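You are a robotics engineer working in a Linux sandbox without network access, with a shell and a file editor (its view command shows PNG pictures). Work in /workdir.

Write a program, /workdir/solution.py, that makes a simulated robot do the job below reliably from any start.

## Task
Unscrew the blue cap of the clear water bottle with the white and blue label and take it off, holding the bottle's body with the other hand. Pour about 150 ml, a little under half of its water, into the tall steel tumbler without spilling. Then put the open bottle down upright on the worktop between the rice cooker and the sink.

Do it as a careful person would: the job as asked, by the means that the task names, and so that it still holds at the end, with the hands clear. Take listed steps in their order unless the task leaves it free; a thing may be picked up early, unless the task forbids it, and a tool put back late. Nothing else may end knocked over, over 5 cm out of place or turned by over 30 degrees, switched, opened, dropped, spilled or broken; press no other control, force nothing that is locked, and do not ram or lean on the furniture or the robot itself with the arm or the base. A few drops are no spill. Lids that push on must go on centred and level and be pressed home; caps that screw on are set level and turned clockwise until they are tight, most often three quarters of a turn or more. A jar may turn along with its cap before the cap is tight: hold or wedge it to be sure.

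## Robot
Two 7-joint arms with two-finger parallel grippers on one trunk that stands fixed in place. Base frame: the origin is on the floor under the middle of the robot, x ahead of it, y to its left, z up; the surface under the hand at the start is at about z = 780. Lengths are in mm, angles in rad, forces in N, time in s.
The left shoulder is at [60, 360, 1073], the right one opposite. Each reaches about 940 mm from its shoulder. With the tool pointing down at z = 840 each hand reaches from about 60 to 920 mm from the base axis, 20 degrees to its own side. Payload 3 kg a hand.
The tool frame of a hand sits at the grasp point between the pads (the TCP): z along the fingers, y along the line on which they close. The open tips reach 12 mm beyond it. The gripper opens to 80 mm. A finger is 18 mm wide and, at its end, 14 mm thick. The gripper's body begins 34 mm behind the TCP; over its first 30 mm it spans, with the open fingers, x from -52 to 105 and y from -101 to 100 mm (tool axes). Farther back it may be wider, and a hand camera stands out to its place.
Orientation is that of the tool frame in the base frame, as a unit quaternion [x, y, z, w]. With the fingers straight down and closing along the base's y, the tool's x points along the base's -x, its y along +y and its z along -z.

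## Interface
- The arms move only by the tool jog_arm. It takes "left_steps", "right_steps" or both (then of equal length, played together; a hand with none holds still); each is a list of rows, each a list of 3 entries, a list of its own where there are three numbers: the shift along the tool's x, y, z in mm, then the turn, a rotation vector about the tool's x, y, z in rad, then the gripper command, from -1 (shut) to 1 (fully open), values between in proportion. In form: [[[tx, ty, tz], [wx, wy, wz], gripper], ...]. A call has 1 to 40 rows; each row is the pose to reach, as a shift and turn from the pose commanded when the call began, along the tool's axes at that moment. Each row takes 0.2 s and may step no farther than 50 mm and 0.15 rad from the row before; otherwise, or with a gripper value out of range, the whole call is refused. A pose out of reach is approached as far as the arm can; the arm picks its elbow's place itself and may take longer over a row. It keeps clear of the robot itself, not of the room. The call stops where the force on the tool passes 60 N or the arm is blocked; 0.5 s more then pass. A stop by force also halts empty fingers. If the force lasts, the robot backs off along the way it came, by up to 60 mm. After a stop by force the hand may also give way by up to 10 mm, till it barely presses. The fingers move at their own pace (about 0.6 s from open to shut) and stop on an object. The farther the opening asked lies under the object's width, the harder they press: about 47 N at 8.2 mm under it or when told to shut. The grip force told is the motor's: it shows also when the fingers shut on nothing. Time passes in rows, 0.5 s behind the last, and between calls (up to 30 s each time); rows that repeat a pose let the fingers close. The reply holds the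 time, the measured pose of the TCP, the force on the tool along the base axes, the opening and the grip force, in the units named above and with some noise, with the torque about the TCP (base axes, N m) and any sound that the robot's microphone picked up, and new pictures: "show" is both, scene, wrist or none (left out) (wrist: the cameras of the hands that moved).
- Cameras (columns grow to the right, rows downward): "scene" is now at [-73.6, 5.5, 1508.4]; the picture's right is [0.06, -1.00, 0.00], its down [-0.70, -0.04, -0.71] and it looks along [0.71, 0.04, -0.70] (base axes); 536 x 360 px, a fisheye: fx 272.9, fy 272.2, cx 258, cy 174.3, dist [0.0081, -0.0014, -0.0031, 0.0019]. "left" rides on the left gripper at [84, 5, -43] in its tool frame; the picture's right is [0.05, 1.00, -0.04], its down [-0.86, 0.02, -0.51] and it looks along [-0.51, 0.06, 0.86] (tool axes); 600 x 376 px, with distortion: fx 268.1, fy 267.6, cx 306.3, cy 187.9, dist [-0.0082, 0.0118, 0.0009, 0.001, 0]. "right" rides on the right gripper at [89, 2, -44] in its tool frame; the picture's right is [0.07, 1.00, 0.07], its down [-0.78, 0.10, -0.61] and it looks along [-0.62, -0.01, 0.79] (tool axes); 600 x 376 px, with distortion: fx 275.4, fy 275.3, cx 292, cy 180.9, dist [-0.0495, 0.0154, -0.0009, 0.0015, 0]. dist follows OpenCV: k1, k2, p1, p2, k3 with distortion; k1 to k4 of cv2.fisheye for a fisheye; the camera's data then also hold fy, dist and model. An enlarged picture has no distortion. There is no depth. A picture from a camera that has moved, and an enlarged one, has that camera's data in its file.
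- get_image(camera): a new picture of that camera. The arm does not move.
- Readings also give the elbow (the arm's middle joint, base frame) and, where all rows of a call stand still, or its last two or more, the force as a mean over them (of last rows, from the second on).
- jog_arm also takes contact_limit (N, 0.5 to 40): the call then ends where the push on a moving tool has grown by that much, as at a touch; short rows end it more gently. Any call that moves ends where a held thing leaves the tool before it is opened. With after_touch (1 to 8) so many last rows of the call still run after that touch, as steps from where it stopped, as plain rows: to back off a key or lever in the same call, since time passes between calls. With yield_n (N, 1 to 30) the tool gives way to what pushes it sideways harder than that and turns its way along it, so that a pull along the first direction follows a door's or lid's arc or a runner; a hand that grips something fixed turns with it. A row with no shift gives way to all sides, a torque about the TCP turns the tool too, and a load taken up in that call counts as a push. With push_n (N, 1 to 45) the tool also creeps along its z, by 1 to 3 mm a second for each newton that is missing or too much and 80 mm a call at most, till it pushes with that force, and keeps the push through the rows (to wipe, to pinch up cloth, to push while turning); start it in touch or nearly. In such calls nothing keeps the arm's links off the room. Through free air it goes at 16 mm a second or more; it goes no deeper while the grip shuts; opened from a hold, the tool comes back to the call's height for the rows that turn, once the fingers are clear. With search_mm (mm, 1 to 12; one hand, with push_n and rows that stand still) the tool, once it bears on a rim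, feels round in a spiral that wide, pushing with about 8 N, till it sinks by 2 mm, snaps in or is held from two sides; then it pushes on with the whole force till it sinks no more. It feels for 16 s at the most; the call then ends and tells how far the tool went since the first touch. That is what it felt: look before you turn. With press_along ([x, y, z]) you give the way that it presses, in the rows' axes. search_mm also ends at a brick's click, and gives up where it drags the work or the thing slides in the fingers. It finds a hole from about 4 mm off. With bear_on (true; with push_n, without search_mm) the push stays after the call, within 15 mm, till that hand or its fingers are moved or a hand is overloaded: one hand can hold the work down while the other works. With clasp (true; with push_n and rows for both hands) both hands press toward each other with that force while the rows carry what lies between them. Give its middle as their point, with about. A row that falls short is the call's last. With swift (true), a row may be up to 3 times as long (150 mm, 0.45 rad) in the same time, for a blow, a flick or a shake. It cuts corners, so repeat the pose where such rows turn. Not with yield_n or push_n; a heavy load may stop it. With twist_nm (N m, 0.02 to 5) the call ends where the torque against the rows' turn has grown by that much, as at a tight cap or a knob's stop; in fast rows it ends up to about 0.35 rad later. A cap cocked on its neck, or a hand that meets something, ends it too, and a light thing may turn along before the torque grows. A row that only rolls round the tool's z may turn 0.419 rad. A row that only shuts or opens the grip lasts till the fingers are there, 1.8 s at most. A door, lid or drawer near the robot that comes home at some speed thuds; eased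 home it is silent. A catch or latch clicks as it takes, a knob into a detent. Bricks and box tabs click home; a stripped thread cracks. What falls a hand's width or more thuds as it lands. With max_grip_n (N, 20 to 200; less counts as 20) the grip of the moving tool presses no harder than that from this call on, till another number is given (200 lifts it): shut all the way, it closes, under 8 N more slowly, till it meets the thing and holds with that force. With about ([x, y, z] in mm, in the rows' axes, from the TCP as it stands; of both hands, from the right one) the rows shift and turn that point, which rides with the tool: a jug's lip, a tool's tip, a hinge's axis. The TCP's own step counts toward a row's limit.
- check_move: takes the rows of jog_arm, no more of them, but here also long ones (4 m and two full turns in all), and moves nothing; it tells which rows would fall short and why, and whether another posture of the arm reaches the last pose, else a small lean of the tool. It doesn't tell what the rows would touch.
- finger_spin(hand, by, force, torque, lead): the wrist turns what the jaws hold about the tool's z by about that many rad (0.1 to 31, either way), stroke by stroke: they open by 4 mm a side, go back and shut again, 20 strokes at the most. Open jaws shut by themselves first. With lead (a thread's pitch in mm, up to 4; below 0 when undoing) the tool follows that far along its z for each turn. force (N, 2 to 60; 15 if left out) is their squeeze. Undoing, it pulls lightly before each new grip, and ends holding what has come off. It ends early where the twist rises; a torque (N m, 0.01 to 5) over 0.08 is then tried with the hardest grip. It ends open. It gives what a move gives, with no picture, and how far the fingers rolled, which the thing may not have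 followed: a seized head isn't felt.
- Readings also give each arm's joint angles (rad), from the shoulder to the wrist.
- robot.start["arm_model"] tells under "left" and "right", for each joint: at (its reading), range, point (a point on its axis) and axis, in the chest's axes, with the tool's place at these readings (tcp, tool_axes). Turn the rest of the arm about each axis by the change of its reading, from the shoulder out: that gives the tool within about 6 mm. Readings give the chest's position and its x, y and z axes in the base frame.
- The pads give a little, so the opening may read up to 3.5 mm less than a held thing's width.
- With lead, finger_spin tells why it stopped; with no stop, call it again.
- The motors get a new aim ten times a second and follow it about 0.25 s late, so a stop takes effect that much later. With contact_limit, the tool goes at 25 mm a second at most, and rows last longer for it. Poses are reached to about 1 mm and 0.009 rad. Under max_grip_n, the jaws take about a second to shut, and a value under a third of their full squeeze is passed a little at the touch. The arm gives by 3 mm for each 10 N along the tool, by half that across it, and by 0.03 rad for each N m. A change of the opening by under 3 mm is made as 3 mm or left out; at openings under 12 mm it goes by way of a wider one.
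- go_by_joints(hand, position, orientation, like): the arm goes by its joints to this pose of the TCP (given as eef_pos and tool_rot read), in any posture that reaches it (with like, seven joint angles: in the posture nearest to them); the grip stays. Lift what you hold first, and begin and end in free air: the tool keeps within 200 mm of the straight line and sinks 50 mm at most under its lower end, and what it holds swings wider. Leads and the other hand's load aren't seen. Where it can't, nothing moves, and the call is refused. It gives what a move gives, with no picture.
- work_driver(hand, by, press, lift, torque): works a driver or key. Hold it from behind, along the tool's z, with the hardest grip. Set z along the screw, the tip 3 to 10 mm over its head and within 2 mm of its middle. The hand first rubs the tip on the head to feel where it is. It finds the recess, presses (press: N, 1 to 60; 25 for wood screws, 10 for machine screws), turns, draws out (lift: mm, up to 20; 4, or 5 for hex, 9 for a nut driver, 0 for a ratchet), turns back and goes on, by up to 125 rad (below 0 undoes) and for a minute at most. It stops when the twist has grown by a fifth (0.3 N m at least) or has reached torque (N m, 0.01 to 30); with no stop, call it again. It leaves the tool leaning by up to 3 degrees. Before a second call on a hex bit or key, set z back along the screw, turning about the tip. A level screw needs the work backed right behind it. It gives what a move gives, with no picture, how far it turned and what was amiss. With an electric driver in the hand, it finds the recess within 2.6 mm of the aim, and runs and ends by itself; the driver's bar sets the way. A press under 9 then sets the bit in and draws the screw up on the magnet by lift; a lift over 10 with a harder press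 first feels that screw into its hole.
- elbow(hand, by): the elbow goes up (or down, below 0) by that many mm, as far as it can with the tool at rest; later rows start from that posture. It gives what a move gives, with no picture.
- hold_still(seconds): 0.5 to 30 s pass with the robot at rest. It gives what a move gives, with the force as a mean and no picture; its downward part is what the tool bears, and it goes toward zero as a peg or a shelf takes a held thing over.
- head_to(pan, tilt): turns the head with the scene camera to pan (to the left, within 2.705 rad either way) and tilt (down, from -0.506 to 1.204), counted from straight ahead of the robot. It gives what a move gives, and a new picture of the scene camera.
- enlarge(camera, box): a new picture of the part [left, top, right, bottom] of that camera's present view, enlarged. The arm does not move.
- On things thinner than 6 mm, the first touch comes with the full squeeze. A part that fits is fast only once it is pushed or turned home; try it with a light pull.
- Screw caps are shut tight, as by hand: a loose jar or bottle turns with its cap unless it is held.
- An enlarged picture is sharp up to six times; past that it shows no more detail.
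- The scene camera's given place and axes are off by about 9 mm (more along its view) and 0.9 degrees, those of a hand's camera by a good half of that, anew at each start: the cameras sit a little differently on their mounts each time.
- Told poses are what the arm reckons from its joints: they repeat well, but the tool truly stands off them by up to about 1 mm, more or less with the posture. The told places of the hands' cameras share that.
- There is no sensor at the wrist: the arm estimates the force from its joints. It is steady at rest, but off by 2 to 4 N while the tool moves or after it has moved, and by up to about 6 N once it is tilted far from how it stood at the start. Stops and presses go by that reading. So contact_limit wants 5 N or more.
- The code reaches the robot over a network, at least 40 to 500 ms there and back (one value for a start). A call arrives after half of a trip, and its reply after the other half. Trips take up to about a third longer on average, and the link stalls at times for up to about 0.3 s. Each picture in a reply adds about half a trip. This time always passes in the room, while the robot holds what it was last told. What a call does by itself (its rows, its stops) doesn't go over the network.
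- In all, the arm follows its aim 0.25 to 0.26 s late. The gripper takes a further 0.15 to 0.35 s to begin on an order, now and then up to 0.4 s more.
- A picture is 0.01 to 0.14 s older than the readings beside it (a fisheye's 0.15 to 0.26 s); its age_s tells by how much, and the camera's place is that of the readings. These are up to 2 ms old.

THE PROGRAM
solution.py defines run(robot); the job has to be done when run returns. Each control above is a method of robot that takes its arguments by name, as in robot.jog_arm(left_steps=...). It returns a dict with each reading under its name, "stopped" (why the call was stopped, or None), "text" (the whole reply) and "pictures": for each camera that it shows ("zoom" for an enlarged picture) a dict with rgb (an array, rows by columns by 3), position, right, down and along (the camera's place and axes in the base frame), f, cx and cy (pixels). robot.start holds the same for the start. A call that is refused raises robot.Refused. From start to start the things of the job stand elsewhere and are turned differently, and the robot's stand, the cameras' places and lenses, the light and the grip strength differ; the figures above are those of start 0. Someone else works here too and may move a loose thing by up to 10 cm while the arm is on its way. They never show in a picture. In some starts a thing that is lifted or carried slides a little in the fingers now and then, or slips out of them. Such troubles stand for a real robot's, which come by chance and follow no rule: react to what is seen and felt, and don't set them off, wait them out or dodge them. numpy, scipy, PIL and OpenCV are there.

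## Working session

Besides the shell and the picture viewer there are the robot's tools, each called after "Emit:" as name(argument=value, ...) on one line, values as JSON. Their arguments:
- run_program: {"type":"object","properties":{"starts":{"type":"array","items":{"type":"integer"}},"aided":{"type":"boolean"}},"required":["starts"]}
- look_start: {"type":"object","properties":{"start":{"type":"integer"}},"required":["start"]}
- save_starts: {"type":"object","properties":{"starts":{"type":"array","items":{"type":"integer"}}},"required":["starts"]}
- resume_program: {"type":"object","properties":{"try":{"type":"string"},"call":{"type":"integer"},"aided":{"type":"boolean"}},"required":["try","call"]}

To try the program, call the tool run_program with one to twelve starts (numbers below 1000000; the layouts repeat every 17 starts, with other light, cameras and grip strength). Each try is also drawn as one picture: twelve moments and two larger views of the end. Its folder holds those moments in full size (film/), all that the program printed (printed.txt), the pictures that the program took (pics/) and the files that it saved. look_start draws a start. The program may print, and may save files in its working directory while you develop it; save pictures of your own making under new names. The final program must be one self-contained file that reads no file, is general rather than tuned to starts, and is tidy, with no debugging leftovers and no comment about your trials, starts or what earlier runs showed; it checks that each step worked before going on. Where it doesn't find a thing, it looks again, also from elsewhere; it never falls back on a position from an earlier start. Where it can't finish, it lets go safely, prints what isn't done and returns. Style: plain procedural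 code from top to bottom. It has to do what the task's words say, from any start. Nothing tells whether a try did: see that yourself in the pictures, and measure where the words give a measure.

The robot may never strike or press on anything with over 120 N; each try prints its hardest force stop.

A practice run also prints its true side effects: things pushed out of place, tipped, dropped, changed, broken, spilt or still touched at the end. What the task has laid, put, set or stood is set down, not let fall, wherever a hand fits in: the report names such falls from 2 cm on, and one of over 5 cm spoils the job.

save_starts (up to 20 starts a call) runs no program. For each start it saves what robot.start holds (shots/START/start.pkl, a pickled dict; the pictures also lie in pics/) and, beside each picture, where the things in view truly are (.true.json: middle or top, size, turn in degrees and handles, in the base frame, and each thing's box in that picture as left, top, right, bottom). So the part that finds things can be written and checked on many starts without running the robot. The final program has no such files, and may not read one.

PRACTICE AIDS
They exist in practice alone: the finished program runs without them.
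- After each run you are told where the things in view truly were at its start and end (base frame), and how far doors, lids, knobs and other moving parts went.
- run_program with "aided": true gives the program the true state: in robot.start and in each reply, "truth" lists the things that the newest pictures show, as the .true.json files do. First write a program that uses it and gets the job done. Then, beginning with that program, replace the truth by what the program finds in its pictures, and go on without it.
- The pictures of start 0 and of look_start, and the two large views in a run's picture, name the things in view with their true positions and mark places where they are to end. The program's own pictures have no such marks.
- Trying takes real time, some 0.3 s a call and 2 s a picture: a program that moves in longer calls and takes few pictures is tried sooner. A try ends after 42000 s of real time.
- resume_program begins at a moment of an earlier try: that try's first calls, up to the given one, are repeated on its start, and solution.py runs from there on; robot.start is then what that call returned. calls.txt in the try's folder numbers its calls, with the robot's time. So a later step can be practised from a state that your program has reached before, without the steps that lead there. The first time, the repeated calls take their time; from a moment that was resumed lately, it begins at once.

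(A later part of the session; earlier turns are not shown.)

```bash
cd /workdir; cat src/c_water.py src/d_arms.py
```

```text
# ---------------------------------------------------------------- the water

def across_circles(pic, image, centres, radius, rise):
    """Values along the far side of level circles, that much above each centre."""
    angles = np.radians(np.arange(-88, 89, 4))
    offsets = np.stack([radius * np.sin(angles), -radius * np.cos(angles), np.full(len(angles), rise)], 1)
    return probe(pic, image, np.atleast_2d(centres), offsets)


def best_centre(score, centres):
    best = minimize(lambda c: -score(c)[0], centres[0], method="Nelder-Mead",
                    options={"initial_simplex": centres[score(centres).argmax()] + np.eye(4, 3), "xatol": 0.05})
    return best.x, -best.fun


def water_line(pic, foot):
    """From the holder's camera: a point on the bottle's axis, its height in the bottle and the water's.

    The point is the middle of the label's orange line or, where water covers that, of the water's
    surface; then the heights are None. Gives None if no bottle stands near that foot.
    """
    shade = shades(pic)

    def step(image, centres, radius, below, above):
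        return np.nan_to_num(across_circles(pic, image, centres, radius, below)
                             - across_circles(pic, image, centres, radius, above))

    def orange(centres):
        return np.minimum(step(shade["blue"], centres, 31, -2, 0), -step(shade["blue"], centres, 31, 0, 2.5)).mean(1)

    def surface(centres):
        return np.minimum(step(shade["blue"], centres, 30, -1.2, 1.2), 0.12).mean(1)

    shifts = np.arange(-10, 11, 2)
    line, line_score = best_centre(orange, foot + grid(shifts, shifts, ORANGE_LINE + np.arange(-25, 9)))
    water, water_score = best_centre(surface, foot + grid(shifts, shifts, np.arange(100, 146, 1.5)))
    print("   water_line", (line - foot).round(1), round(line_score, 3), (water - foot).round(1), round(water_score, 3))  # DEV
    if line_score < 0.06:
        return (water, None, None) if water_score > 0.04 else None
    depths = np.arange(3, 85, 0.25)
    shine = np.median(step(shade["light"], line - depths[:, None] * UP, 30, -0.8, 0.8), axis=1)
    print("   depth", depths[shine.argmax()], shine.max().round(3), np.sort(shine[np.abs(depths - depths[shine.argmax()]) > 4])[-1].round(3))  # DEV
    return line, ORANGE_LINE, ORANGE_LINE - depths[shine.argmax()]


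def volume(tilt, head):
    """What the tilted bottle holds with the water's surface that high above its lip."""
    heights = np.arange(1.5, MOUTH)
    radii = np.interp(heights, *BOTTLE.T) - WALL
    chord = (np.asarray(head)[..., None] + (MOUTH - heights) * np.cos(tilt)) / np.sin(tilt) - radii[-1]
    c = np.clip(chord / radii, -1, 1)
    return (radii ** 2 * (np.pi - np.arccos(c) + c * np.sqrt(1 - c * c))).sum(-1) / 1000


def content(level):
    """What the upright bottle holds at that level."""
    return volume(0.02, level - MOUTH)


def outflow(ml, tilts):
    """What runs out while the bottle passes through these tilts, one a row."""
    heads = np.arange(-8, 30, 2.0)
    left = ml
    for tilt in tilts:
        head = np.interp(left, volume(tilt, heads), heads)
        left -= ROW_S * FLOW_GAIN * max(head + FLOW_HEAD, 0) ** FLOW_POWER
    return ml - left


def pouring_tilts(ml, wanted):
    """Tilts, one a row, that let that much run out in a steady stream and then cut it off."""
    first = brentq(lambda tilt: volume(tilt, 0) - ml, 0.5, 1.7)
    rows = int(np.clip(12 + wanted / 9, 16, 29))

    def tilts(last):
        return np.r_[first + np.radians([-6, -4, -2, -0.5]), np.linspace(first + 0.015, last, rows - 4), [last] * 4,
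                     np.linspace(last, first - np.radians(10), 8)[1:]]

    return tilts(brentq(lambda last: outflow(ml, tilts(last)) - wanted, first, 1.75, xtol=1e-3))


# ---------------------------------------------------------------- rehearsing moves

def arm_of(start, hand):
    model = start["arm_model"][hand]
    chest, axes = np.array(start["chest position"]), np.array(start["chest axes"])
    pivots = np.array(model["axis"]) @ axes
    low, high = np.array(model["range"]).T
    low[3] = STRAIGHT_ELBOW
    return SimpleNamespace(at=np.array(model["at"]), low=low, high=high,
                           points=chest + np.array(model["point"]) @ axes,
                           pivots=pivots / np.linalg.norm(pivots, axis=1, keepdims=True),
                           tcp=chest + np.array(model["tcp"]) @ axes,
                           axes=turn(rotvec((np.array(model["tool_axes"]) @ axes).T)))


def forward(arm, postures):
    """For each posture: the TCP, the tool's axes, and each joint's place and axis."""
    spin, shift, points, pivots = np.tile(UPRIGHT, (len(postures), 1, 1)), 0, [], []
    for point, pivot, angles in zip(arm.points, arm.pivots, (postures - arm.at).T):
        points.append(spin @ point + shift)
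        pivots.append(spin @ pivot)
        spin = spin @ turn(angles[:, None] * pivot)
        shift = points[-1] - spin @ point
    return spin @ arm.tcp + shift, spin @ arm.axes, np.stack(points, 1), np.stack(pivots, 1)


def follow(arm, postures, places, axes, rounds):
    """The postures that the least joint motion leads to, and the room left in their tightest joint."""
    for _ in range(rounds):
        tcp, tool, points, pivots = forward(arm, postures)
        miss = np.hstack([(places - tcp) / 300, rotvec(axes @ tool.swapaxes(1, 2))])
        rates = np.concatenate([np.cross(pivots, tcp[:, None] - points) / 300, pivots], 2)
        change = (rates @ np.linalg.solve(rates.swapaxes(1, 2) @ rates + 2e-3 * np.eye(6), miss[..., None]))[..., 0]
        change *= 0.4 / np.maximum(np.abs(change).max(1, keepdims=True), 0.4)
        postures = np.clip(postures + change, arm.low, arm.high)
    room = np.minimum(postures - arm.low, arm.high - postures).min(1)
    return postures, room - 10 * np.linalg.norm(miss, axis=1)


def balls(arm, postures):
    """Centres and radii of balls that cover the hand and the forearm."""
    tcp, tool, points, pivots = forward(arm, postures)
    hand = tcp[:, None] + HAND_BALLS[:, :3] @ tool.swapaxes(1, 2)
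    wrist, elbow = points[:, 5], points[:, 3]
    forearm = [wrist + side * pivots[:, 5] for side in (-45, 45)] + [wrist + (elbow - wrist) * k / 3 for k in (1, 2, 3)]
    return np.concatenate([hand, np.stack(forearm, 1)], 1), np.r_[HAND_BALLS[:, 3], 58, 58, 70, 70, 85]


def clearance(job, hand, postures):
    """How far the arm stays from the worktop, the tumbler, the other arm and what lines the wall."""
    other = "left" if hand == "right" else "right"
    centres, radii = balls(job.arms[hand], postures)
    others, other_radii = balls(job.arms[other], posture(job, other)[None])
    rim = top_of(job, "tumbler")
    height = centres[..., 2] - rim[2] + RIM
    depth = (centres - job.edge[0]) @ job.edge[1][:, 0]
    gaps = [np.hypot(np.minimum(depth + 15, 0), np.maximum(height, 0)),
            np.hypot(np.maximum(apart(centres, rim) - RIM_R, 0), np.maximum(height - RIM, 0)),
            np.maximum(FREE_DEPTH - depth, height - BACK_ROW_HEIGHT) / 4 + radii * 0.75 + 18,
            (np.linalg.norm(centres[:, :, None] - others[0], axis=-1) - other_radii).min(2) - 20]
    return (np.min(gaps, axis=0) - radii).min(1)


def rehearse(job, hand, routes, postures=None):
    """For each route (poses in a row): how easily the arm follows it (above 0 if it can), and its last posture."""
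    arm = job.arms[hand]
    if postures is None:
        postures = np.tile(posture(job, hand), (len(routes), 1))
    ease = np.full(len(routes), 0.5)
    for stop in zip(*routes):
        places, axes = forward(arm, postures)[:2]
        shift = np.array([p for p, _ in stop]) - places
        swing = rotvec(np.array([a for _, a in stop]) @ axes.swapaxes(1, 2))
        count = 1 + int(max(np.linalg.norm(shift, axis=1).max() / 60, np.linalg.norm(swing, axis=1).max() / 0.25))
        for part in np.arange(1, count + 1) / count:
            postures, room = follow(arm, postures, places + part * shift, turn(part * swing) @ axes, 3)
            ease = np.min([ease, room, clearance(job, hand, postures) / 50], axis=0)
    return ease, postures


def choose(job, hand, purpose, options, route_of, costs, allowed=True, least=0.0):
    """The option whose route the arm follows best, costs counted."""
    ease = np.where(allowed, rehearse(job, hand, [route_of(*option) for option in options])[0], -1)
    best = np.argmax(ease - costs - 10 * (ease <= least))
    print("   choose", purpose, options[best].round(2), "ease %.2f best %.2f" % (ease[best], ease.max()))  # DEV
    job.log.append((purpose, ease[best], options[best]))  # DEV
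    if ease[best] <= least:
        raise NoWay(f"the {hand} arm has no way to {purpose}")
    return options[best]


# ---------------------------------------------------------------- moving

def act(job, control, **args):
    reply = getattr(job.robot, control)(**args)
    job.now.update(reply)
    for hand, width in job.held.items():
        if width and job.now[f"{hand}_grip_width"] < width - 10:
            job.held[hand] = None
            raise Slipped(hand)
    return reply


def pose(job, hand):
    return np.array(job.now[f"{hand}_eef_pos"]), Rotation.from_quat(job.now[f"{hand}_tool_rot"]).as_matrix()


def posture(job, hand):
    return np.array(job.now[f"{hand}_joint angles"])


def shifted(tool_pose, by):
    return tool_pose[0] + by, tool_pose[1]


def glide(job, hand, route, step=40, swing=0.13, **limits):
    """Moves straight from pose to pose, a row at least for each. Gives why it stopped early, or None."""
    (place, axes), poses = pose(job, hand), []
    for next_place, next_axes in route:
        shift, spin = next_place - place, rotvec(next_axes @ axes.T)
        count = 1 + int(max(np.linalg.norm(shift) / step, np.linalg.norm(spin) / swing))
        poses += [(place + part * shift, turn(part * spin) @ axes) for part in np.arange(1, count + 1) / count]
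        place, axes = next_place, next_axes
    for first in range(0, len(poses), 40):
        place, axes = pose(job, hand)
        rows = [[((p - place) @ axes).tolist(), rotvec(axes.T @ a).tolist(), job.grip[hand]]
                for p, a in poses[first:first + 40]]
        stopped = act(job, "jog_arm", **{f"{hand}_steps": rows}, **limits)["stopped"]
        if stopped:
            return stopped
    return None


def reach(job, hand, route, **pace):
    """Glides, and makes sure that the hand got there."""
    stopped = glide(job, hand, route, **pace)
    place, axes = pose(job, hand)
    if stopped or np.linalg.norm(place - route[-1][0]) > 6 or np.linalg.norm(rotvec(axes.T @ route[-1][1])) > 0.05:
        raise Failed(f"the {hand} hand did not get where it should ({stopped or 'out of reach'})")


def roll(job, hand, angle):
    """Turns the hand about its own axis."""
    count = 1 + int(abs(angle) / 0.35)
    rows = [[[0, 0, 0], [0, 0, angle * k / count], job.grip[hand]] for k in range(1, count + 1)]
    act(job, "jog_arm", **{f"{hand}_steps": rows})


def set_grip(job, hand, command, **limits):
    job.grip[hand], job.held[hand] = command, None
    return act(job, "jog_arm", **{f"{hand}_steps": [[[0, 0, 0], [0, 0, 0], command]] * 2}, **limits)[f"{hand}_grip_width"]


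def touch_down(job, hand, down):
    """From just above the pose, lowers what the hand holds till the worktop bears it."""
    for limit in (6, 9, 12):
        if not glide(job, hand, [shifted(down, -15 * UP)], step=2.5, contact_limit=limit):
            break
        if abs(pose(job, hand)[0][2] - down[0][2]) < 6:
            return
    raise Failed("the worktop was not felt where it was seen")
```

```bash
cd /workdir; cat src/e_look.py; cat dev/devtail.py dev/build.py
```

```text
# ---------------------------------------------------------------- keeping track of the things

def top_of(job, thing):
    return job.beliefs[0][1][SLOT[thing]].copy()


def foot_of_bottle(job):
    return top_of(job, "cap") - CAP_TOP * UP


def corrected(job, camera, pic):
    shift, twist = job.beliefs[0][1][SLOT[camera]].reshape(2, 3)
    return with_pose(pic, pic["position"] + camera_axes(pic) @ shift, camera_axes(pic) @ turn(twist))


def picture(job, camera):
    return corrected(job, camera, act(job, "get_image", camera=camera)["pictures"][camera])


def close_up(job, camera, pic, point, radius):
    middle, half = project(pic, point), 1.15 * pic["f"] * radius / ((point - pic["position"]) @ pic["along"])
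    size = np.array(pic["rgb"].shape[1::-1])
    box = np.r_[np.clip(middle - half, 0, size - 16), np.clip(middle + half, 16, size)]
    return corrected(job, camera, act(job, "enlarge", camera=camera, box=box.astype(int).tolist())["pictures"]["zoom"])


def weigh_in(job, camera, pic, thing, top):
    """A Kalman step for each belief, twice: as if the thing had stayed, and as if it had been moved."""
    ray = top - pic["position"]
    seen = np.zeros((3, 24))
    seen[:, SLOT[camera]] = np.hstack([-camera_axes(pic), skew(ray) @ camera_axes(pic)])
    told = top + seen @ job.beliefs[0][1]
    seen[:, SLOT[thing]] = np.eye(3)
    noise = (0.7 + np.linalg.norm(ray) / 600) ** 2 * np.eye(3) + RANGE_ERROR[thing] ** 2 * np.outer(ray, ray)
    beliefs = []
    for odds, mean, spread in job.beliefs:
        for doubt, moved in ((0, 0), (3, 60)):
            wider = spread.copy()
            wider[SLOT[thing], SLOT[thing]] += np.diag([moved ** 2, moved ** 2, 0])
            miss, scatter = told - seen @ mean, seen @ wider @ seen.T + noise
            gain = wider @ seen.T @ np.linalg.inv(scatter)
            surprise = (miss @ np.linalg.solve(scatter, miss) + np.linalg.slogdet(scatter)[1]) / 2
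            beliefs.append((odds - doubt - surprise, mean + gain @ miss, wider - gain @ scatter @ gain.T))
    job.beliefs = sorted(beliefs, key=lambda belief: -belief[0])[:12]


def expect_bottle(job, top, error):
    """Tells the filter where the hand has brought the bottle's top."""
    for _, mean, spread in job.beliefs:
        mean[SLOT["cap"]] = top
        spread[SLOT["cap"]] = spread[:, SLOT["cap"]] = 0
        spread[SLOT["cap"], SLOT["cap"]] = np.diag([error ** 2, error ** 2, 4])


def look(job, camera, thing, lean=UPRIGHT):
    """Looks for the thing round where it is expected. Gives its top as now believed, or None if not seen."""
    pic = picture(job, camera)
    unknown = job.beliefs[0][2][SLOT[thing], SLOT[thing]][0, 0] > 300 ** 2
    for guess in spot(pic, thing, top_of(job, thing), 950 if unknown else 150, whole=unknown):
        zoom = close_up(job, camera, pic, guess - 8 * UP, 80 if thing == "tumbler" else 48)
        top = fit_outline(zoom, thing, guess, lean)
        report(job, camera, thing, guess, top)  # DEV
        if top is not None and np.linalg.norm(top - guess) < 18 + 0.08 * np.linalg.norm(guess - pic["position"]):
            weigh_in(job, camera, pic, thing, top)
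            report(job, "   ->", thing, guess, top_of(job, thing))  # DEV
            return top_of(job, thing)
    print("   look", camera, thing, "not seen")  # DEV
    return None


def vantage_points(job):
    """Names one camera after another, turning free wrists and the head in between."""
    yield from ("scene", "left", "right")
    for hand in OUTWARD:
        if not job.held[hand] and pose(job, hand)[1][2, 2] < -0.7:
            for angle in (-0.8, 1.6, -0.8):
                roll(job, hand, OUTWARD[hand] * angle)
                yield hand
    for pan in (0, 0.7, -0.7):
        act(job, "head_to", pan=pan, tilt=0.65)
        yield "scene"


def search(job, name, finder):
    for camera in vantage_points(job):
        found = finder(camera)
        if found is not None:
            return found
    raise Failed(f"the {name} was not found")


def watch(job, target):
    """Brings the helper high up on its own side, with its camera on the target."""
    hand, shoulder = job.helper, job.arms[job.helper].points[0]

    def route(aside, short):
        way = level_dir(bearing(target - shoulder) + OUTWARD[hand] * aside)
        place = at_height(shoulder + way * (min(apart(target, shoulder), 780) - short), job.edge[0][2] + 400)
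        heading = bearing(target - place)
        lean = np.clip(np.arctan2(apart(target, place) + 80, place[2] + 40 - target[2]) - 0.7, 0, 0.6)
        return [(place, tipped(heading, -lean) @ downward(heading))]

    options = grid([0.4, 0.55, 0.7], [110, 180, 250])
    crowding = [max(280 - apart(route(*option)[0][0], top_of(job, "cap")), 0) / 200 for option in options]
    glide(job, hand, route(*choose(job, hand, "watch", options, route, options @ [0.5, 0.0005] + crowding, least=-np.inf)))


np.set_printoptions(precision=2, suppress=True, linewidth=220)
TRUTH = {}
def report(job, camera, thing, guess, top):
    name = "steel tumbler" if thing == "tumbler" else "water bottle"
    t = TRUTH.get(name)
    ref = np.zeros(3) if t is None else np.array(t["centre"]) + UP * (95 if thing == "tumbler" else 108)
    if thing == "cap" and "water bottle cap" in TRUTH: ref = np.array(TRUTH["water bottle cap"]["centre"]) + 8 * UP
    sd = np.sqrt(np.diag(job.beliefs[0][2]))[SLOT[thing]]
    if camera.startswith(" "): print("         -> err", (top - ref).round(1), "sd", sd.round(1))
    else: print("   look", camera, thing, "guess", (guess - ref).round(0), "fit", None if top is None else (top - ref).round(1))

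class Spy:
    def __init__(self, robot):
        self.robot, self.start, self.Refused, self.n = robot, robot.start, robot.Refused, 0
        self.note(robot.start)
    def note(self, r):
        for t in r.get("truth", []):
            old = TRUTH.get(t["name"])
            TRUTH[t["name"]] = t
            if "centre" in t and (old is None or np.abs(np.array(old["centre"]) - t["centre"]).max() > 0.5 or old.get("tilt") != t.get("tilt")):
                print("      TRUTH", t["name"], t["centre"], "tilt", t.get("tilt"), "yaw", t.get("yaw"))
    def __getattr__(self, name):
        def f(**a):
            import time
            self.n += 1; t0 = time.time()
            r = getattr(self.robot, name)(**a)
            if name not in ("get_image", "enlarge"):
                h = a.get("hand") or ("right" if "right_steps" in a else "left")
                extra = [l for l in r["text"].split("\n") if not l.startswith(("left_", "right_", "chest", "head pan", "time", "truth", "left joints", "right joints", "taken"))]
                print("#%d %s %s rows %d t=%s real %.0f" % (self.n, name, h, len(a.get(h + "_steps", [])), r.get("time"), time.time() - t0), r.get(h + "_eef_pos"), "q", np.array(r.get(h + "_joint angles")), "F", r.get(h + "_contact_force"), "w", r.get(h + "_grip_width"), r.get(h + "_gripper_force"), extra or "")
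            self.note(r)
            return r
        return f
_run = run
def run(robot):
    _run(Spy(robot))
import sys,re
mode=sys.argv[1]
s=''.join(open(f'/workdir/src/{n}.py').read() for n in 'a_head b_vision c_water d_arms e_look f_job'.split())
if mode=='final': s=''.join(l for l in s.splitlines(True) if not l.rstrip().endswith('# DEV'))
else: s+=open('/workdir/dev/devtail.py').read()+f'\nDRY = {mode=="dry"}\n'
open('/workdir/solution.py','w').write(s)
print(len(s.splitlines()),'lines')
```

```bash
cd /workdir; cat src/f_job.py
```

```text
# ---------------------------------------------------------------- the steps

def begin(robot):
    spread = np.diag(np.r_[[7] * 3, [0.013] * 3, ([3.5] * 3 + [0.007] * 3) * 2, [1000, 1000, 0.5] * 2] ** 2)
    spread[np.ix_([20, 23], [20, 23])] += 12 ** 2
    mean = np.r_[np.zeros(18), 600, 0, WORKTOP_GUESS + CAP_TOP, 600, 0, WORKTOP_GUESS + RIM]
    return SimpleNamespace(robot=robot, now=dict(robot.start), beliefs=[(0, mean, spread)],
                           arms={hand: arm_of(robot.start, hand) for hand in OUTWARD},
                           grip=dict.fromkeys(OUTWARD, 1), held=dict.fromkeys(OUTWARD),
                           log=[],  # DEV
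                           holder="left", helper="right", mark="cap", full=None, level=None, standing=False)


def survey(job):
    """Finds the bottle, the tumbler, the worktop's edge, the sink and the rice cooker, and shares out the work."""
    search(job, "bottle", lambda camera: look(job, camera, "cap"))
    rim = search(job, "tumbler", lambda camera: look(job, camera, "tumbler"))
    for hand in OUTWARD:
        look(job, hand, "cap")
        look(job, hand, "tumbler")
    job.edge = search(job, "worktop's edge", lambda camera: front_edge(picture(job, camera), foot_of_bottle(job)))
    sink = search(job, "sink", lambda camera: sink_middle(picture(job, camera), job.edge))
    cooker = search(job, "rice cooker", lambda camera: cooker_middle(picture(job, camera), job.edge, sink))
    job.between = (sink - np.sign(sink) * SINK_HALF, cooker + np.sign(sink) * COOKER_HALF)
    job.holder, job.helper = sorted(OUTWARD, key=lambda hand: apart(rim, job.arms[hand].points[0]))


def on_worktop(job, depth, part):
    """The point that far behind the front edge, that part of the way from the sink to the rice cooker."""
    sink, cooker = job.between
    return at_height(job.edge[0] + job.edge[1] @ [depth, sink + part * (cooker - sink), 0], top_of(job, "tumbler")[2] - RIM)


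def size_up(job):
    """Views the bottle from above and from two sides, which also shows how the camera sits."""
    cap = top_of(job, "cap")
    hand = job.helper if apart(cap, job.arms[job.helper].points[0]) < DOWN_REACH + 60 else job.holder
    shoulder = job.arms[hand].points[0]
    heading = bearing(cap - shoulder)
    above = at_height(shoulder + level_dir(heading) * min(apart(cap, shoulder) - 20, DOWN_REACH - 20), cap[2] + 110)
    glide(job, hand, [(above, downward(heading - OUTWARD[hand] * 0.5))])
    for angle in (-1.4, 1.9):
        look(job, hand, "cap")
        look(job, hand, "tumbler")
        roll(job, hand, OUTWARD[hand] * angle)
    look(job, hand, "cap")
    look(job, hand, "tumbler")


def approach(foot, heading):
    """The holder's poses on its way to the bottle: high up, for a last look, before the body and round it."""
    axes = sideways(heading)
    return [(foot + height * UP - back * axes[:, 2], axes)
            for back, height in ((150, 350), (85, 200), (75, GRIP_HEIGHT), (2.5, GRIP_HEIGHT))]


def swing_in(job):
    """Brings the holder's tool level above the worktop, with the elbow inward, which leaves the joints room."""
    hand, arm, foot = job.holder, job.arms[job.holder], foot_of_bottle(job)
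    ahead = bearing(foot - arm.points[0])
    options = grid(np.arange(0.3, 1.3, 0.15), [0.2, 0.5, 0.8])
    routes = [approach(foot, ahead + OUTWARD[hand] * outward)[::-1] for outward, _ in options]
    seeds = np.array([[inward - OUTWARD[hand] * ahead, *ELBOW_INWARD] for _, inward in options])
    grasps = follow(arm, seeds, np.array([r[0][0] for r in routes]), np.array([r[0][1] for r in routes]), 25)[0]
    ease, postures = rehearse(job, hand, routes, grasps)
    best = np.argmax(ease - np.abs(options - [0.75, 0.5]) @ [0.15, 0.1])
    print("   swing_in", options[best], ease[best].round(2), ease.max().round(2), grasps[best].round(2))  # DEV
    job.log.append(("swing", ease[best], options[best]))  # DEV
    if ease[best] <= 0:
        raise Failed("the bottle is out of reach")
    place, axes = routes[best][-1]
    act(job, "go_by_joints", hand=hand, position=place.tolist(),
        orientation=Rotation.from_matrix(axes).as_quat().tolist(), like=postures[best].tolist())


def take_bottle(job):
    """Grips the bottle's body from the side, starting over whenever it is not where it was last seen."""
    hand = job.holder
    watch(job, top_of(job, "cap"))
    if pose(job, hand)[1][2, 0] < 0.7:
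        swing_in(job)
    for _ in range(5):
        if all([look(job, camera, job.mark) is None for camera in (job.helper, hand)]):
            search(job, "bottle", lambda camera: look(job, camera, job.mark))
        look(job, job.helper, "tumbler")
        look(job, hand, "tumbler")
        foot, heading = foot_of_bottle(job), bearing(pose(job, hand)[1][:, 2])
        turns = grid(np.arange(-0.6, 0.61, 0.15))
        heading += choose(job, hand, "grip the bottle", turns, lambda by: approach(foot, heading + by),
                          0.15 * np.abs(turns[:, 0]))[0]
        high, near, before, round_it = approach(foot, heading)
        reach(job, hand, [high, near])
        if look(job, hand, job.mark) is not None and apart(foot_of_bottle(job), foot) < 20:
            foot = foot_of_bottle(job)
            high, near, before, round_it = approach(foot, heading)
            reach(job, hand, [before])
            look(job, job.helper, job.mark)
            if apart(foot_of_bottle(job), foot) < 5:
                reach(job, hand, [round_it], step=15)
                if close_on_bottle(job, foot):
                    return
                reach(job, hand, [before], step=25)
        reach(job, hand, [high])
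    raise Failed("the bottle could not be gripped")


def close_on_bottle(job, foot):
    """Shuts the holder if the bottle is between its fingers, and notes the water's level. Tells if it holds."""
    hand = job.holder
    seen = water_line(picture(job, hand), foot)
    if seen is None or apart(seen[0], foot) > 7:
        return False
    width = set_grip(job, hand, -1, max_grip_n=BOTTLE_GRIP_N)
    seen = water_line(picture(job, hand), foot)
    if seen is None or abs(width - 2 * BOTTLE[:, 1].max()) > 7:
        set_grip(job, hand, 1)
        return False
    point, _, level = seen
    place, axes = pose(job, hand)
    job.held[hand], job.standing = width, False
    job.level = level or point[2] - foot[2]
    job.full = job.full or content(job.level)
    job.pinch = (at_height(point, place[2]) - place) @ axes
    job.foot, job.swivel = (at_height(point, foot[2]) - place) @ axes, 0.0
    print("   held", job.pinch.round(1), job.foot.round(1), "level %.1f ml %.0f" % (job.level, job.full))  # DEV
    return True


def gauge(job):
    """Measures how the upright bottle now sits in the fingers, and its water's level."""
    place, axes = pose(job, job.holder)
    for _ in range(3):
        seen = water_line(picture(job, job.holder), place + axes @ job.foot)
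        if seen is not None:
            point, height, level = seen
            job.level = level or job.level
            point = (point - place) @ axes
            job.swivel = np.arctan2(point[2] - job.pinch[2], max(point[0], 35))
            job.foot = point - (height or job.level) * np.array([np.cos(job.swivel), 0, np.sin(job.swivel)])
            print("   gauge", job.foot.round(1), "swivel %.1f level %.1f poured %.0f" % (np.degrees(job.swivel), job.level, poured(job)))  # DEV
            return
        act(job, "hold_still", seconds=1)
    raise Failed("the water in the bottle cannot be seen")


def poured(job):
    return job.full - content(job.level) if job.full else 0


def carrying(job, foot, heading, lean=UPRIGHT):
    """The holder's pose that brings the bottle's foot there."""
    axes = lean @ sideways(heading) @ turn([0, job.swivel, 0])
    return foot - axes @ job.foot, axes


def present(job):
    """If need be, brings the bottle within the helper's reach, even leaning it that way. Gives its lean."""
    hand, shoulder = job.holder, job.arms[job.helper].points[0]
    place, axes = pose(job, hand)
    start = place + axes @ job.foot
    depth = (start - job.edge[0]) @ job.edge[1][:, 0]

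    def stance(part, aside):
        foot = start + part * job.edge[1] @ [FRONT_STRIP - depth, -OUTWARD[hand] * aside, 0]
        return foot, max(apart(shoulder, foot) - DOWN_REACH, 0) / 400

    def route(part, aside, outward):
        foot, angle = stance(part, aside)
        heading = bearing(foot - job.arms[hand].points[0]) + OUTWARD[hand] * outward
        return [(place + 15 * UP, axes), carrying(job, foot + 15 * UP, heading),
                carrying(job, foot + (5 + 30 * angle) * UP, heading, tipped(bearing(shoulder - foot), angle))]

    def cost(part, aside, outward):
        foot, angle = stance(part, aside)
        heading = bearing(foot - job.arms[hand].points[0]) + OUTWARD[hand] * outward
        crossing = OUTWARD[hand] * (heading - bearing(foot - shoulder))
        return 0.05 * part + aside / 2000 + 0.1 * abs(outward - 0.75) + angle * (5 + 4 * crossing)

    if apart(shoulder, start) > DOWN_REACH:
        options = grid([0.25, 0.5, 0.75, 1], [0, 100, 200], np.arange(0.3, 1.1, 0.15))
        way = choose(job, hand, "bring the bottle nearer", options, route, np.array([cost(*option) for option in options]))
        reach(job, hand, route(*way), step=18, swing=0.06)
    place, axes = pose(job, hand)
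    axis = axes @ [np.cos(job.swivel), 0, np.sin(job.swivel)]
    expect_bottle(job, place + axes @ job.foot + CAP_TOP * axis, 3)
    return turn(np.cross(UP, axis))


def unscrew(job, lean):
    """Twists the cap off with the helper and lifts it clear of the neck."""
    hand = job.helper
    top, axis = top_of(job, "cap"), lean @ UP
    heading = bearing(top - job.arms[hand].points[0])
    for _ in range(3):
        reach(job, hand, [(top + 75 * axis, lean @ downward(heading - OUTWARD[hand] * 0.9))])
        first = look(job, hand, "cap", lean)
        roll(job, hand, -OUTWARD[hand] * 1.8)
        if look(job, hand, "cap", lean) is None and first is None:
            continue
        top, axes = top_of(job, "cap"), lean @ downward(heading + OUTWARD[hand] * 0.9)
        job.grip[hand] = 0.3
        reach(job, hand, [(top + 25 * axis, axes), (top + 8 * axis, axes), (top - axis, axes)], step=18)
        for _ in range(2):
            reply = act(job, "finger_spin", hand=hand, by=-12, force=25, torque=2.0, lead=-3)
            if "come off" in reply["text"]:
                break
        else:
            continue
        job.grip[hand] = -1
        reach(job, hand, [shifted(pose(job, hand), 20 * axis), shifted(pose(job, hand), 75 * axis)], step=15, max_grip_n=25)
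        width = job.now[f"{hand}_grip_width"]
        if width > 25 or look(job, hand, "cap", lean) is None:
            job.mark, job.held[hand] = "ring", width if width > 25 else None
            unwind(job, hand)
            return
        set_grip(job, hand, 1)
        unwind(job, hand)
    raise Failed("the cap did not come off")


def unwind(job, hand):
    """Turns the hand's last joint back to its zero."""
    _, tool, _, pivots = forward(job.arms[hand], posture(job, hand)[None])
    roll(job, hand, -posture(job, hand)[6] * np.sign(pivots[0, 6] @ tool[0, :, 2]))


def lay_cap(job):
    """Sets the cap down near the worktop's front edge, on the helper's side of the bottle."""
    hand, shoulder = job.helper, job.arms[job.helper].points[0]

    def route(part, lean, outward):
        point = on_worktop(job, FRONT_STRIP, part) + (CAP_H - 1 + 16 * lean) * UP
        heading = bearing(point - shoulder)
        axes = tipped(heading, -lean) @ downward(heading + OUTWARD[hand] * outward)
        return [(point - way * axes[:, 2], axes) for way in (180, 45, 10, 0)]

    options = grid(np.arange(-0.25, 0.75, 0.04), [0, 0.1, 0.2, 0.3], [-1.2, -0.6, 0])
    points = np.array([on_worktop(job, FRONT_STRIP, part) for part in options[:, 0]])
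    aside = OUTWARD[hand] * (points - pose(job, job.holder)[0]) @ job.edge[1][:, 1]
    costs = 0.002 * aside + np.abs(options) @ [0, 0.7, 0.03]
    *way, down = route(*choose(job, hand, "set the cap down", options, route, costs, aside > 170, least=0.15))
    reach(job, hand, way)
    touch_down(job, hand, down)
    job.cap_place = down[0]
    set_grip(job, hand, 0.3)
    reach(job, hand, way[::-1])
    job.grip[hand] = 1


def tilted(job, rim, heading, toward, tilt):
    """The holder's pose for that tilt of the bottle: the steeper, the nearer its lip is to the rim."""
    back, height = (np.interp(np.degrees(tilt), LIP_PATH[:, 0], LIP_PATH[:, k]) for k in (1, 2))
    lean = tipped(toward, tilt)
    lip = rim - back * level_dir(toward) + height * UP
    return carrying(job, lip - lean @ (MOUTH * UP + NECK_R * level_dir(toward)), heading, lean)


def see_tumbler(job):
    rim = look(job, job.helper, "tumbler")
    return search(job, "tumbler", lambda camera: look(job, camera, "tumbler")) if rim is None else rim


def pour(job):
    """Pours till the level in the bottle shows that enough is in the tumbler."""
    hand = job.holder
    watch(job, top_of(job, "tumbler"))
    for _ in range(6):
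        rim = see_tumbler(job)
        place, axes = pose(job, hand)
        lifted = carrying(job, at_height(place + axes @ job.foot, rim[2] + 20), bearing(axes[:, 2]))
        ahead = bearing(rim - job.arms[hand].points[0])

        def poses(outward, inward, tilts):
            heading = ahead + OUTWARD[hand] * outward
            return [tilted(job, rim, heading, heading - OUTWARD[hand] * inward, tilt) for tilt in tilts]

        options = grid(np.arange(0, 1.3, 0.15), [0.25, 0.5, 0.75, 1, 1.25])
        way = choose(job, hand, "pour", options, lambda *way: [lifted] + poses(*way, np.radians(LIP_PATH[:, 0])),
                     np.abs(options - [0.7, 1.25]) @ [0.1, 0.5])
        reach(job, hand, [lifted] + poses(*way, [0]), step=30, swing=0.1)
        gauge(job)
        if apart(see_tumbler(job), rim) > 10:
            continue
        reach(job, hand, poses(*way, np.radians([25, 50])), swing=0.1)
        if apart(see_tumbler(job), rim) < 10:
            rim = top_of(job, "tumbler")
            tilts = pouring_tilts(content(job.level), POUR_ML - poured(job))
            print("   tilts", np.degrees(tilts).round(1))  # DEV
            if DRY: job.full += 150; tilts = np.radians([50, 50])  # DEV
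            reach(job, hand, poses(*way, np.linspace(np.radians(50), tilts[0] - 0.04, 6)[1:]))
            reach(job, hand, poses(*way, tilts))
        reach(job, hand, poses(*way, np.radians([50, 25, 10, 3, 0])), swing=0.1)
        gauge(job)
        if poured(job) > POUR_ML - POUR_SLACK:
            return
    raise Failed("too little water ran out")


def stand_bottle(job):
    """Stands the bottle on the worktop between the sink and the rice cooker, and checks it from above."""
    hand = job.holder
    see_tumbler(job)

    def route(depth, part, outward):
        foot = on_worktop(job, depth, part)
        heading = bearing(foot - job.arms[hand].points[0]) + OUTWARD[hand] * outward
        down = carrying(job, foot, heading)
        return [shifted(down, height * UP) for height in (RIM + 20, 45, 10, 0)] + approach(foot, heading)[2:0:-1]

    options = grid([110, 150, 190, 230], np.arange(0.2, 0.81, 0.1), [0.3, 0.6, 0.9, 1.2])
    feet = np.array([on_worktop(job, depth, part) for depth, part, _ in options])
    free = (apart(feet, top_of(job, "tumbler")) > 130) & (apart(feet, job.cap_place) > 90)
    costs = np.abs(options - [170, 0.5, 0.7]) @ [0.001, 0.8, 0.1]
    *way, down, before, near = route(*choose(job, hand, "stand the bottle down", options, route, costs, free))
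    reach(job, hand, way, step=30, swing=0.1)
    touch_down(job, hand, down)
    place, axes = pose(job, hand)
    foot = at_height(place + axes @ job.foot, feet[0, 2])
    set_grip(job, hand, 1)
    reach(job, hand, [before], step=15)
    reach(job, hand, [near, shifted(near, 60 * UP - 50 * near[1][:, 2])])
    expect_bottle(job, foot + CAP_TOP * UP, 5)
    if look(job, hand, "ring") is None:
        search(job, "standing bottle", lambda camera: look(job, camera, "ring"))
    job.standing = apart(foot_of_bottle(job), foot) < 40


def run(robot):
    job = begin(robot)
    survey(job)
    size_up(job)
    take_bottle(job)
    unscrew(job, present(job))
    with suppress(NoWay):
        lay_cap(job)
    pour(job)
    if job.held[job.helper]:
        lay_cap(job)
    stand_bottle(job)
    print("standing", job.standing, "poured", poured(job))
    return job
```

```bash
cd /workdir; cat runs/010_start105/printed.txt | cut -c1-260; ls runs/010_start105 runs/010_start105/pics | head -120
```

```text
      TRUTH water bottle [768.0, -89.0, 874.0] tilt 0 yaw 34.0
      TRUTH steel tumbler [898.0, 68.0, 865.0] tilt 0 yaw 32.0
      TRUTH water bottle cap [768.0, -89.0, 974.0] tilt 0 yaw 34.0
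   look scene cap guess [ 16. -21.  10.] fit [ 22.5 -21.2   5.9]
         -> err [ 20.7 -20.9   8.8] sd [22.2 15.2 10.1]
   look scene tumbler guess [ 24. -22.   9.] fit [-13.2 -22.1  27. ]
         -> err [ -9.  -22.9  13.8] sd [14.6 16.   9.5]
   look left cap guess [-35.  34.  14.] fit [-6.2  1.4 -8.6]
         -> err [-7.5  1.  -1.5] sd [6.8 8.  6.1]
   look left tumbler guess [-11.  29.  -1.] fit None
   look left tumbler guess [ -99. -113.   -1.] fit None
   look left tumbler not seen
   look right cap guess [-10.  -9.  -2.] fit [ 2.5  1.7 -4.9]
         -> err [-3.  -0.7 -2.1] sd [4.3 4.  4.2]
   look right tumbler guess [-13. -12.  -2.] fit [-9.2 -8.3  2.8]
         -> err [-7.4 -5.  -0.4] sd [5.  4.7 3.9]
#17 jog_arm right rows 7 t=4.4 real 3 [744.2, -97.6, 1091.3] q [ 0.22  0.64  0.22  1.11 -0.13  1.41 -0.45] F [-0.4, -1.4, 0.3] w 79.9 0.0 
   look right cap guess [-5.  3. -1.] fit [-0.7  0.9 -3.2]
         -> err [-3.3  0.9 -0.9] sd [2.5 2.4 3.5]
   look right tumbler not seen
#21 jog_arm right rows 5 t=6.3 real 2 [744.7, -98.4, 1092.0] q [ 0.36  0.62  0.01  1.12 -0.01  1.4   0.91] F [-0.4, -0.6, 1.0] w 79.9 0.1 
   look right cap guess [ 1.  3. -1.] fit [ 0.8  3.7 -4.2]
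         -> err [-0.3  1.5 -2.2] sd [1.1 1.3 3.3]
   look right tumbler not seen
#25 jog_arm right rows 6 t=8.4 real 2 [744.9, -98.1, 1092.1] q [ 0.18  0.64  0.29  1.11 -0.17  1.41 -0.93] F [-0.7, -0.3, -0.6] w 79.9 0.0 
   look right cap guess [-4.  8. -2.] fit [-0.7  1.6 -4. ]
         -> err [-0.2  1.  -2.5] sd [0.9 0.9 3.2]
   look right tumbler guess [ -1. -14.  -2.] fit [-4.  -7.1  0.7]
         -> err [-2.5 -3.7 -1.4] sd [2.  2.1 3.2]
   choose watch [  0.4 110. ] ease 0.50 best 0.50
#30 jog_arm right rows 8 t=11.1 real 3 [705.8, -380.9, 1170.4] q [-0.34  0.26  0.24  1.52  0.27  1.35 -1.53] F [-2.1, -0.4, -1.2] w 79.9 0.1 
      TRUTH dish cloth [675.0, -538.0, 765.0] tilt None yaw None
   swing_in [0.75 0.5 ] 0.5 0.5 [ 0.94  1.19 -0.35  1.17 -1.81  0.95 -0.62]
#31 go_by_joints left rows 0 t=14.3 real 4 [620.2, -115.5, 1118.6] q [ 1.21  0.44 -0.36  1.77 -1.76  1.09 -0.87] F [-0.4, 1.6, 0.0] w 79.9 0.0 
   look right cap guess [-2. -7. -2.] fit [ 1.5  6.1 -7.2]
         -> err [-0.   0.9 -2.5] sd [0.8 0.9 3.1]
   look left cap guess [14.  1. -3.] fit [ 8.3  0.  -3.6]
         -> err [0.2 0.6 0.1] sd [0.8 0.8 2. ]
   look right tumbler guess [-10.  -7.   1.] fit [ -3.9 -11.9   3.1]
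         -> err [-2.  -3.3  0.5] sd [1.8 1.8 2.1]
   look left tumbler guess [-8. -7.  0.] fit [-5.5 -4.2  4. ]
         -> err [-2.3 -2.8  0.9] sd [1.6 1.4 1.8]
   choose grip the bottle [0.] ease 0.50 best 0.50
#40 jog_arm left rows 6 t=17.1 real 2 [684.7, -104.3, 969.8] q [ 1.09  0.79 -0.35  1.59 -1.82  1.03 -0.66] F [-1.6, -0.2, -0.3] w 79.9 0.0 
   look left cap guess [-12.   1.   0.] fit [ 6.6  1.  -4.6]
         -> err [0.2 0.6 0. ] sd [0.8 0.8 1.7]
#43 jog_arm left rows 4 t=18.7 real 2 [694.5, -101.5, 851.0] q [ 1.05  1.05 -0.32  1.43 -1.83  1.06 -0.55] F [-3.2, 2.5, -1.4] w 79.9 0.0 
   look right cap guess [-4. -3.  0.] fit [ 1.2  6.4 -4.1]
         -> err [ 0.3  0.5 -0.1] sd [0.8 0.8 1.7]
#46 jog_arm left rows 5 t=20.5 real 2 [765.5, -89.0, 849.8] q [ 0.93  1.19 -0.33  1.18 -1.82  0.96 -0.63] F [-5.2, 1.4, -2.1] w 79.9 0.0 
   water_line [  9.2   1.2 123.7] 0.008 [  4.4   0.3 129.9] 0.062
#48 jog_arm left rows 2 t=22.4 real 3 [765.6, -89.3, 850.0] q [ 0.93  1.19 -0.33  1.17 -1.83  0.96 -0.63] F [-4.8, 1.2, 0.4] w 59.5 34.5 
      TRUTH water bottle [768.0, -88.0, 874.0] tilt 0 yaw 33.0
      TRUTH water bottle cap [768.0, -88.0, 974.0] tilt 0 yaw 33.0
   water_line [ 11.3   1.5 123.3] 0.008 [  6.    1.1 129.7] 0.061
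   held [-0.  -0.3  8.9] [-80.   -0.1   8.8] level 129.7 ml 360
#50 jog_arm right rows 9 t=25.0 real 6 [775.9, -89.3, 1056.3] q [ 0.24  0.82  0.24  0.89 -0.18  1.44 -0.83] F [-0.5, -1.3, -0.3] w 79.9 0.2 
      TRUTH water bottle cap [768.0, -87.0, 974.0] tilt 0 yaw 33.0
      TRUTH water bottle cap [768.0, -88.0, 974.0] tilt 0 yaw 33.0
   look right cap guess [-4.  8.  0.] fit [ 0.3  3.3 -3.5]
         -> err [ 0.9  1.6 -0.7] sd [1.2 1.6 1.7]
#53 jog_arm right rows 6 t=27.0 real 4 [775.2, -88.4, 1056.1] q [ 0.37  0.81 -0.02  0.9   0.01  1.44  0.9 ] F [-1.5, -1.1, 0.7] w 79.9 0.1 
   look right cap guess [ 1.  2. -1.] fit [ 1.1 -1.2 -2.5]
         -> err [ 0.1  0.6 -0.3] sd [0.8 0.8 1.5]
#56 jog_arm right rows 5 t=28.8 real 3 [768.0, -87.7, 981.0] q [ 0.38  0.78 -0.01  1.13  0.01  1.23  0.89] F [-1.9, -1.0, 0.3] w 52.1 0.0 
#57 finger_spin right rows 0 t=53.6 real 58 [767.9, -86.6, 990.6] q [ 0.    0.87  0.63  1.09 -0.48  1.31 -3.27] F [-0.8, -0.5, -0.8] w 31.9 25.0 ['fingers rolled: -7.505', 'strokes: 3', 'stopped: it has come off its thread and is still held']
      TRUTH water bottle cap [768.0, -88.0, 983.0] tilt 0 yaw 103.0
#58 jog_arm right rows 6 t=55.4 real 4 [767.7, -86.6, 1065.5] q [ 0.04  0.85  0.63  0.92 -0.46  1.49 -3.3 ] F [0.0, -1.3, 0.3] w 31.9 26.5 
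      TRUTH water bottle cap [767.0, -87.0, 1058.0] tilt 0 yaw 103.0
#59 jog_arm right rows 10 t=58.1 real 8 [767.8, -86.9, 1066.2] q [ 0.28  0.78  0.16  0.93 -0.11  1.44 -0.13] F [-0.2, -0.8, 0.1] w 31.7 25.7 
      TRUTH water bottle cap [768.0, -88.0, 1055.0] tilt 1 yaw -88.0
   choose set the cap down [-0.17  0.   -1.2 ] ease 0.50 best 0.50
#60 jog_arm right rows 12 t=61.1 real 9 [681.4, -308.3, 794.8] q [-0.08  0.65  0.16  1.92 -0.17  0.59 -1.09] F [-0.2, -0.1, 0.2] w 31.7 23.6 
      TRUTH water bottle cap [682.0, -309.0, 784.0] tilt 0 yaw -48.0
#61 jog_arm right rows 10 t=62.6 real 5 [681.1, -308.5, 789.6] q [-0.08  0.66  0.16  1.91 -0.17  0.58 -1.08] F [-1.7, 0.3, 0.9] w 31.7 24.8 ["stopped in row 5 (right hand): the force on the tool changed by as much as was asked; the commanded pose now lies on t
      TRUTH water bottle cap [681.0, -309.0, 778.0] tilt 0 yaw -49.0
      TRUTH sink cupboard right door [643.0, -450.0, 367.0] tilt None yaw None
#62 jog_arm right rows 2 t=64.0 real 3 [681.1, -308.4, 789.5] q [-0.07  0.66  0.15  1.91 -0.18  0.58 -1.07] F [-1.5, -0.2, 1.0] w 51.6 0.1 
      TRUTH water bottle cap [679.0, -308.0, 778.0] tilt 0 yaw -49.0
#63 jog_arm right rows 6 t=65.8 real 3 [680.8, -309.0, 965.1] q [-0.13  0.34  0.22  1.91 -0.09  0.9  -1.14] F [-0.4, -1.4, -1.1] w 51.6 0.1 
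   choose watch [  0.4 250. ] ease 0.50 best 0.50
#64 jog_arm right rows 6 t=68.3 real 5 [590.7, -322.5, 1169.6] q [-0.23 -0.25  0.18  2.18  0.5   0.99 -1.18] F [-1.9, -1.9, 1.0] w 79.7 0.1 
   look right tumbler guess [-2. -3.  1.] fit [ -7.9 -10.3   3.8]
         -> err [-2.1 -3.1  0.7] sd [1.5 1.3 1.6]
   choose pour [0.75 1.25] ease 0.50 best 0.50
#67 jog_arm left rows 19 t=73.0 real 8 [751.9, 212.6, 1061.4] q [ 0.88  0.4  -0.57  1.98 -2.1   0.89 -0.54] F [-2.3, 2.0, -5.8] w 60.0 36.5 
      TRUTH water bottle [755.0, 213.0, 1084.0] tilt 3 yaw 46.0
      TRUTH soup pot lid [1062.0, 372.0, 895.0] tilt 0 yaw -31.0
      TRUTH soup pot [1062.0, 372.0, 823.0] tilt 0 yaw -31.0
   water_line [  8.7   0.3 119.7] 0.002 [  0.   -3.6 127.7] 0.051
   gauge [-82.    3.2  11.3] swivel -1.7 level 129.7 poured 0
      TRUTH water bottle [754.0, 213.0, 1084.0] tilt 3 yaw 46.0
      TRUTH water bottle [755.0, 213.0, 1084.0] tilt 3 yaw 46.0
   look right tumbler guess [ -6. -11.   1.] fit [ -7.9 -10.1   4. ]
         -> err [-2.4 -3.3  0.8] sd [1.4 1.3 1.6]
#71 jog_arm left rows 10 t=76.0 real 5 [775.9, 187.0, 1005.4] q [ 0.82  0.56 -0.53  1.79 -1.65  0.73 -1.66] F [-3.8, 3.1, -3.3] w 59.5 33.9 
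      TRUTH water bottle [791.0, 175.0, 1020.0] tilt 51 yaw 45.0
      TRUTH water bottle [790.0, 175.0, 1020.0] tilt 51 yaw 45.0
      TRUTH water bottle [791.0, 175.0, 1020.0] tilt 51 yaw 45.0
   look right tumbler guess [-2. -3.  1.] fit [-7.4 -9.7  3.4]
         -> err [-2.7 -3.5  0.8] sd [1.4 1.3 1.6]
   tilts [71.3 73.3 75.3 76.8 78.2 78.7 79.2 79.7 80.2 80.7 81.2 81.7 82.2 82.7 83.2 83.7 84.2 84.7 85.2 85.7 86.2 86.7 87.2 87.7 88.2 88.7 89.2 89.7 89.7 89.7 89.7 89.7 86.5 83.3 80.1 76.9 73.7 70.5 67.3]
#74 jog_arm left rows 5 t=77.9 real 4 [774.1, 188.6, 1010.0] q [ 0.82  0.55 -0.53  1.8  -1.67  0.72 -1.62] F [-2.3, 2.1, -2.8] w 59.5 34.0 
      TRUTH water bottle [788.0, 177.0, 1025.0] tilt 50 yaw 45.0
#75 jog_arm left rows 2 t=78.8 real 2 [775.3, 186.6, 1007.4] q [ 0.82  0.56 -0.53  1.79 -1.64  0.73 -1.67] F [-1.6, 1.5, -3.0] w 59.5 33.6 
      TRUTH water bottle [790.0, 175.0, 1021.0] tilt 51 yaw 45.0
#76 jog_arm left rows 12 t=81.8 real 7 [750.7, 215.3, 1063.1] q [ 0.88  0.39 -0.58  1.99 -2.09  0.85 -0.55] F [-2.5, 2.6, -5.9] w 59.5 34.1 
      TRUTH water bottle [753.0, 217.0, 1087.0] tilt 2 yaw 45.0
      TRUTH water bottle [753.0, 217.0, 1086.0] tilt 2 yaw 45.0
   water_line [ 11.6   8.3 119.7] 0.01 [  1.2   3.8 130.1] 0.053
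   gauge [-81.6   0.3   7.3] swivel 1.1 level 129.7 poured 150
   look right tumbler guess [-1. -6.  1.] fit [-7.9 -9.8  3.7]
         -> err [-2.9 -3.8  0.9] sd [1.4 1.3 1.6]
   choose stand the bottle down [150.    0.5   0.6] ease 0.50 best 0.50
#80 jog_arm left rows 9 t=84.7 real 5 [749.7, 227.2, 861.7] q [ 0.82  0.84 -0.48  1.89 -2.11  1.04 -0.19] F [-2.5, 2.2, -3.9] w 59.5 34.3 
      TRUTH water bottle [751.0, 228.0, 886.0] tilt 2 yaw 45.0
      TRUTH rice cooker cook lever [888.0, 634.0, 869.0] tilt None yaw None
#81 jog_arm left rows 10 t=86.8 real 5 [749.6, 226.4, 851.1] q [ 0.81  0.87 -0.47  1.87 -2.1   1.04 -0.18] F [-0.7, 3.2, -6.4] w 59.5 33.3 ["stopped in row 8 (left hand): the force on the tool changed by as much as was asked; the commanded pose now lies on the
      TRUTH water bottle [751.0, 227.0, 875.0] tilt 1 yaw 45.0
#82 jog_arm left rows 2 t=88.1 real 3 [749.6, 226.5, 850.8] q [ 0.81  0.87 -0.47  1.87 -2.1   1.04 -0.18] F [-0.2, 3.2, -3.5] w 79.9 0.1 
      TRUTH water bottle [750.0, 237.0, 875.0] tilt 1 yaw 50.0
#83 jog_arm left rows 5 t=89.7 real 3 [688.8, 199.1, 851.1] q [ 0.91  0.77 -0.45  2.05 -2.06  1.12 -0.17] F [-1.8, 3.6, -1.1] w 79.9 0.0 
      TRUTH water bottle [741.0, 236.0, 874.0] tilt 0 yaw 77.0
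#84 jog_arm left rows 6 t=91.5 real 3 [634.5, 175.2, 1030.9] q [ 1.04  0.21 -0.5   2.32 -2.03  1.15 -0.52] F [-3.2, 0.2, -1.9] w 79.9 0.0 
   look left ring guess [1. 2. 1.] fit [ 9.4  4.6 -8.2]
         -> err [ 5.3  1.3 -1.8] sd [2.4 1.7 1.7]
standing True poured 150.0
runs/010_start105:
calls.txt
film
film.png
pics
printed.txt
solution.py

runs/010_start105/pics:
000_left.json
000_left.png
000_right.json
000_right.png
000_scene.json
000_scene.png
001_scene.json
001_scene.png
002_zoom.json
002_zoom.png
003_scene.json
003_scene.png
004_zoom.json
004_zoom.png
005_left.json
005_left.png
006_zoom.json
006_zoom.png
007_left.json
007_left.png
008_zoom.json
008_zoom.png
009_zoom.json
009_zoom.png
010_right.json
010_right.png
011_zoom.json
011_zoom.png
012_right.json
012_right.png
013_zoom.json
013_zoom.png
014_scene.json
014_scene.png
015_scene.json
015_scene.png
016_scene.json
016_scene.png
018_right.json
018_right.png
019_zoom.json
019_zoom.png
020_right.json
020_right.png
022_right.json
022_right.png
023_zoom.json
023_zoom.png
024_right.json
024_right.png
027_right.json
027_right.png
028_zoom.json
028_zoom.png
029_right.json
029_right.png
030_zoom.json
030_zoom.png
034_right.json
034_right.png
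035_zoom.json
035_zoom.png
036_left.json
036_left.png
037_zoom.json
037_zoom.png
038_right.json
038_right.png
039_zoom.json
039_zoom.png
040_left.json
040_left.png
041_zoom.json
041_zoom.png
043_left.json
043_left.png
044_zoom.json
044_zoom.png
046_right.json
046_right.png
047_zoom.json
047_zoom.png
050_left.json
050_left.png
052_left.json
052_left.png
054_right.json
054_right.png
055_zoom.json
055_zoom.png
058_right.json
058_right.png
059_zoom.json
059_zoom.png
072_right.json
072_right.png
073_zoom.json
073_zoom.png
075_left.json
075_left.png
076_right.json
076_right.png
077_zoom.json
077_zoom.png
080_right.json
080_right.png
081_zoom.json
081_zoom.png
086_left.json
086_left.png
087_right.json
```

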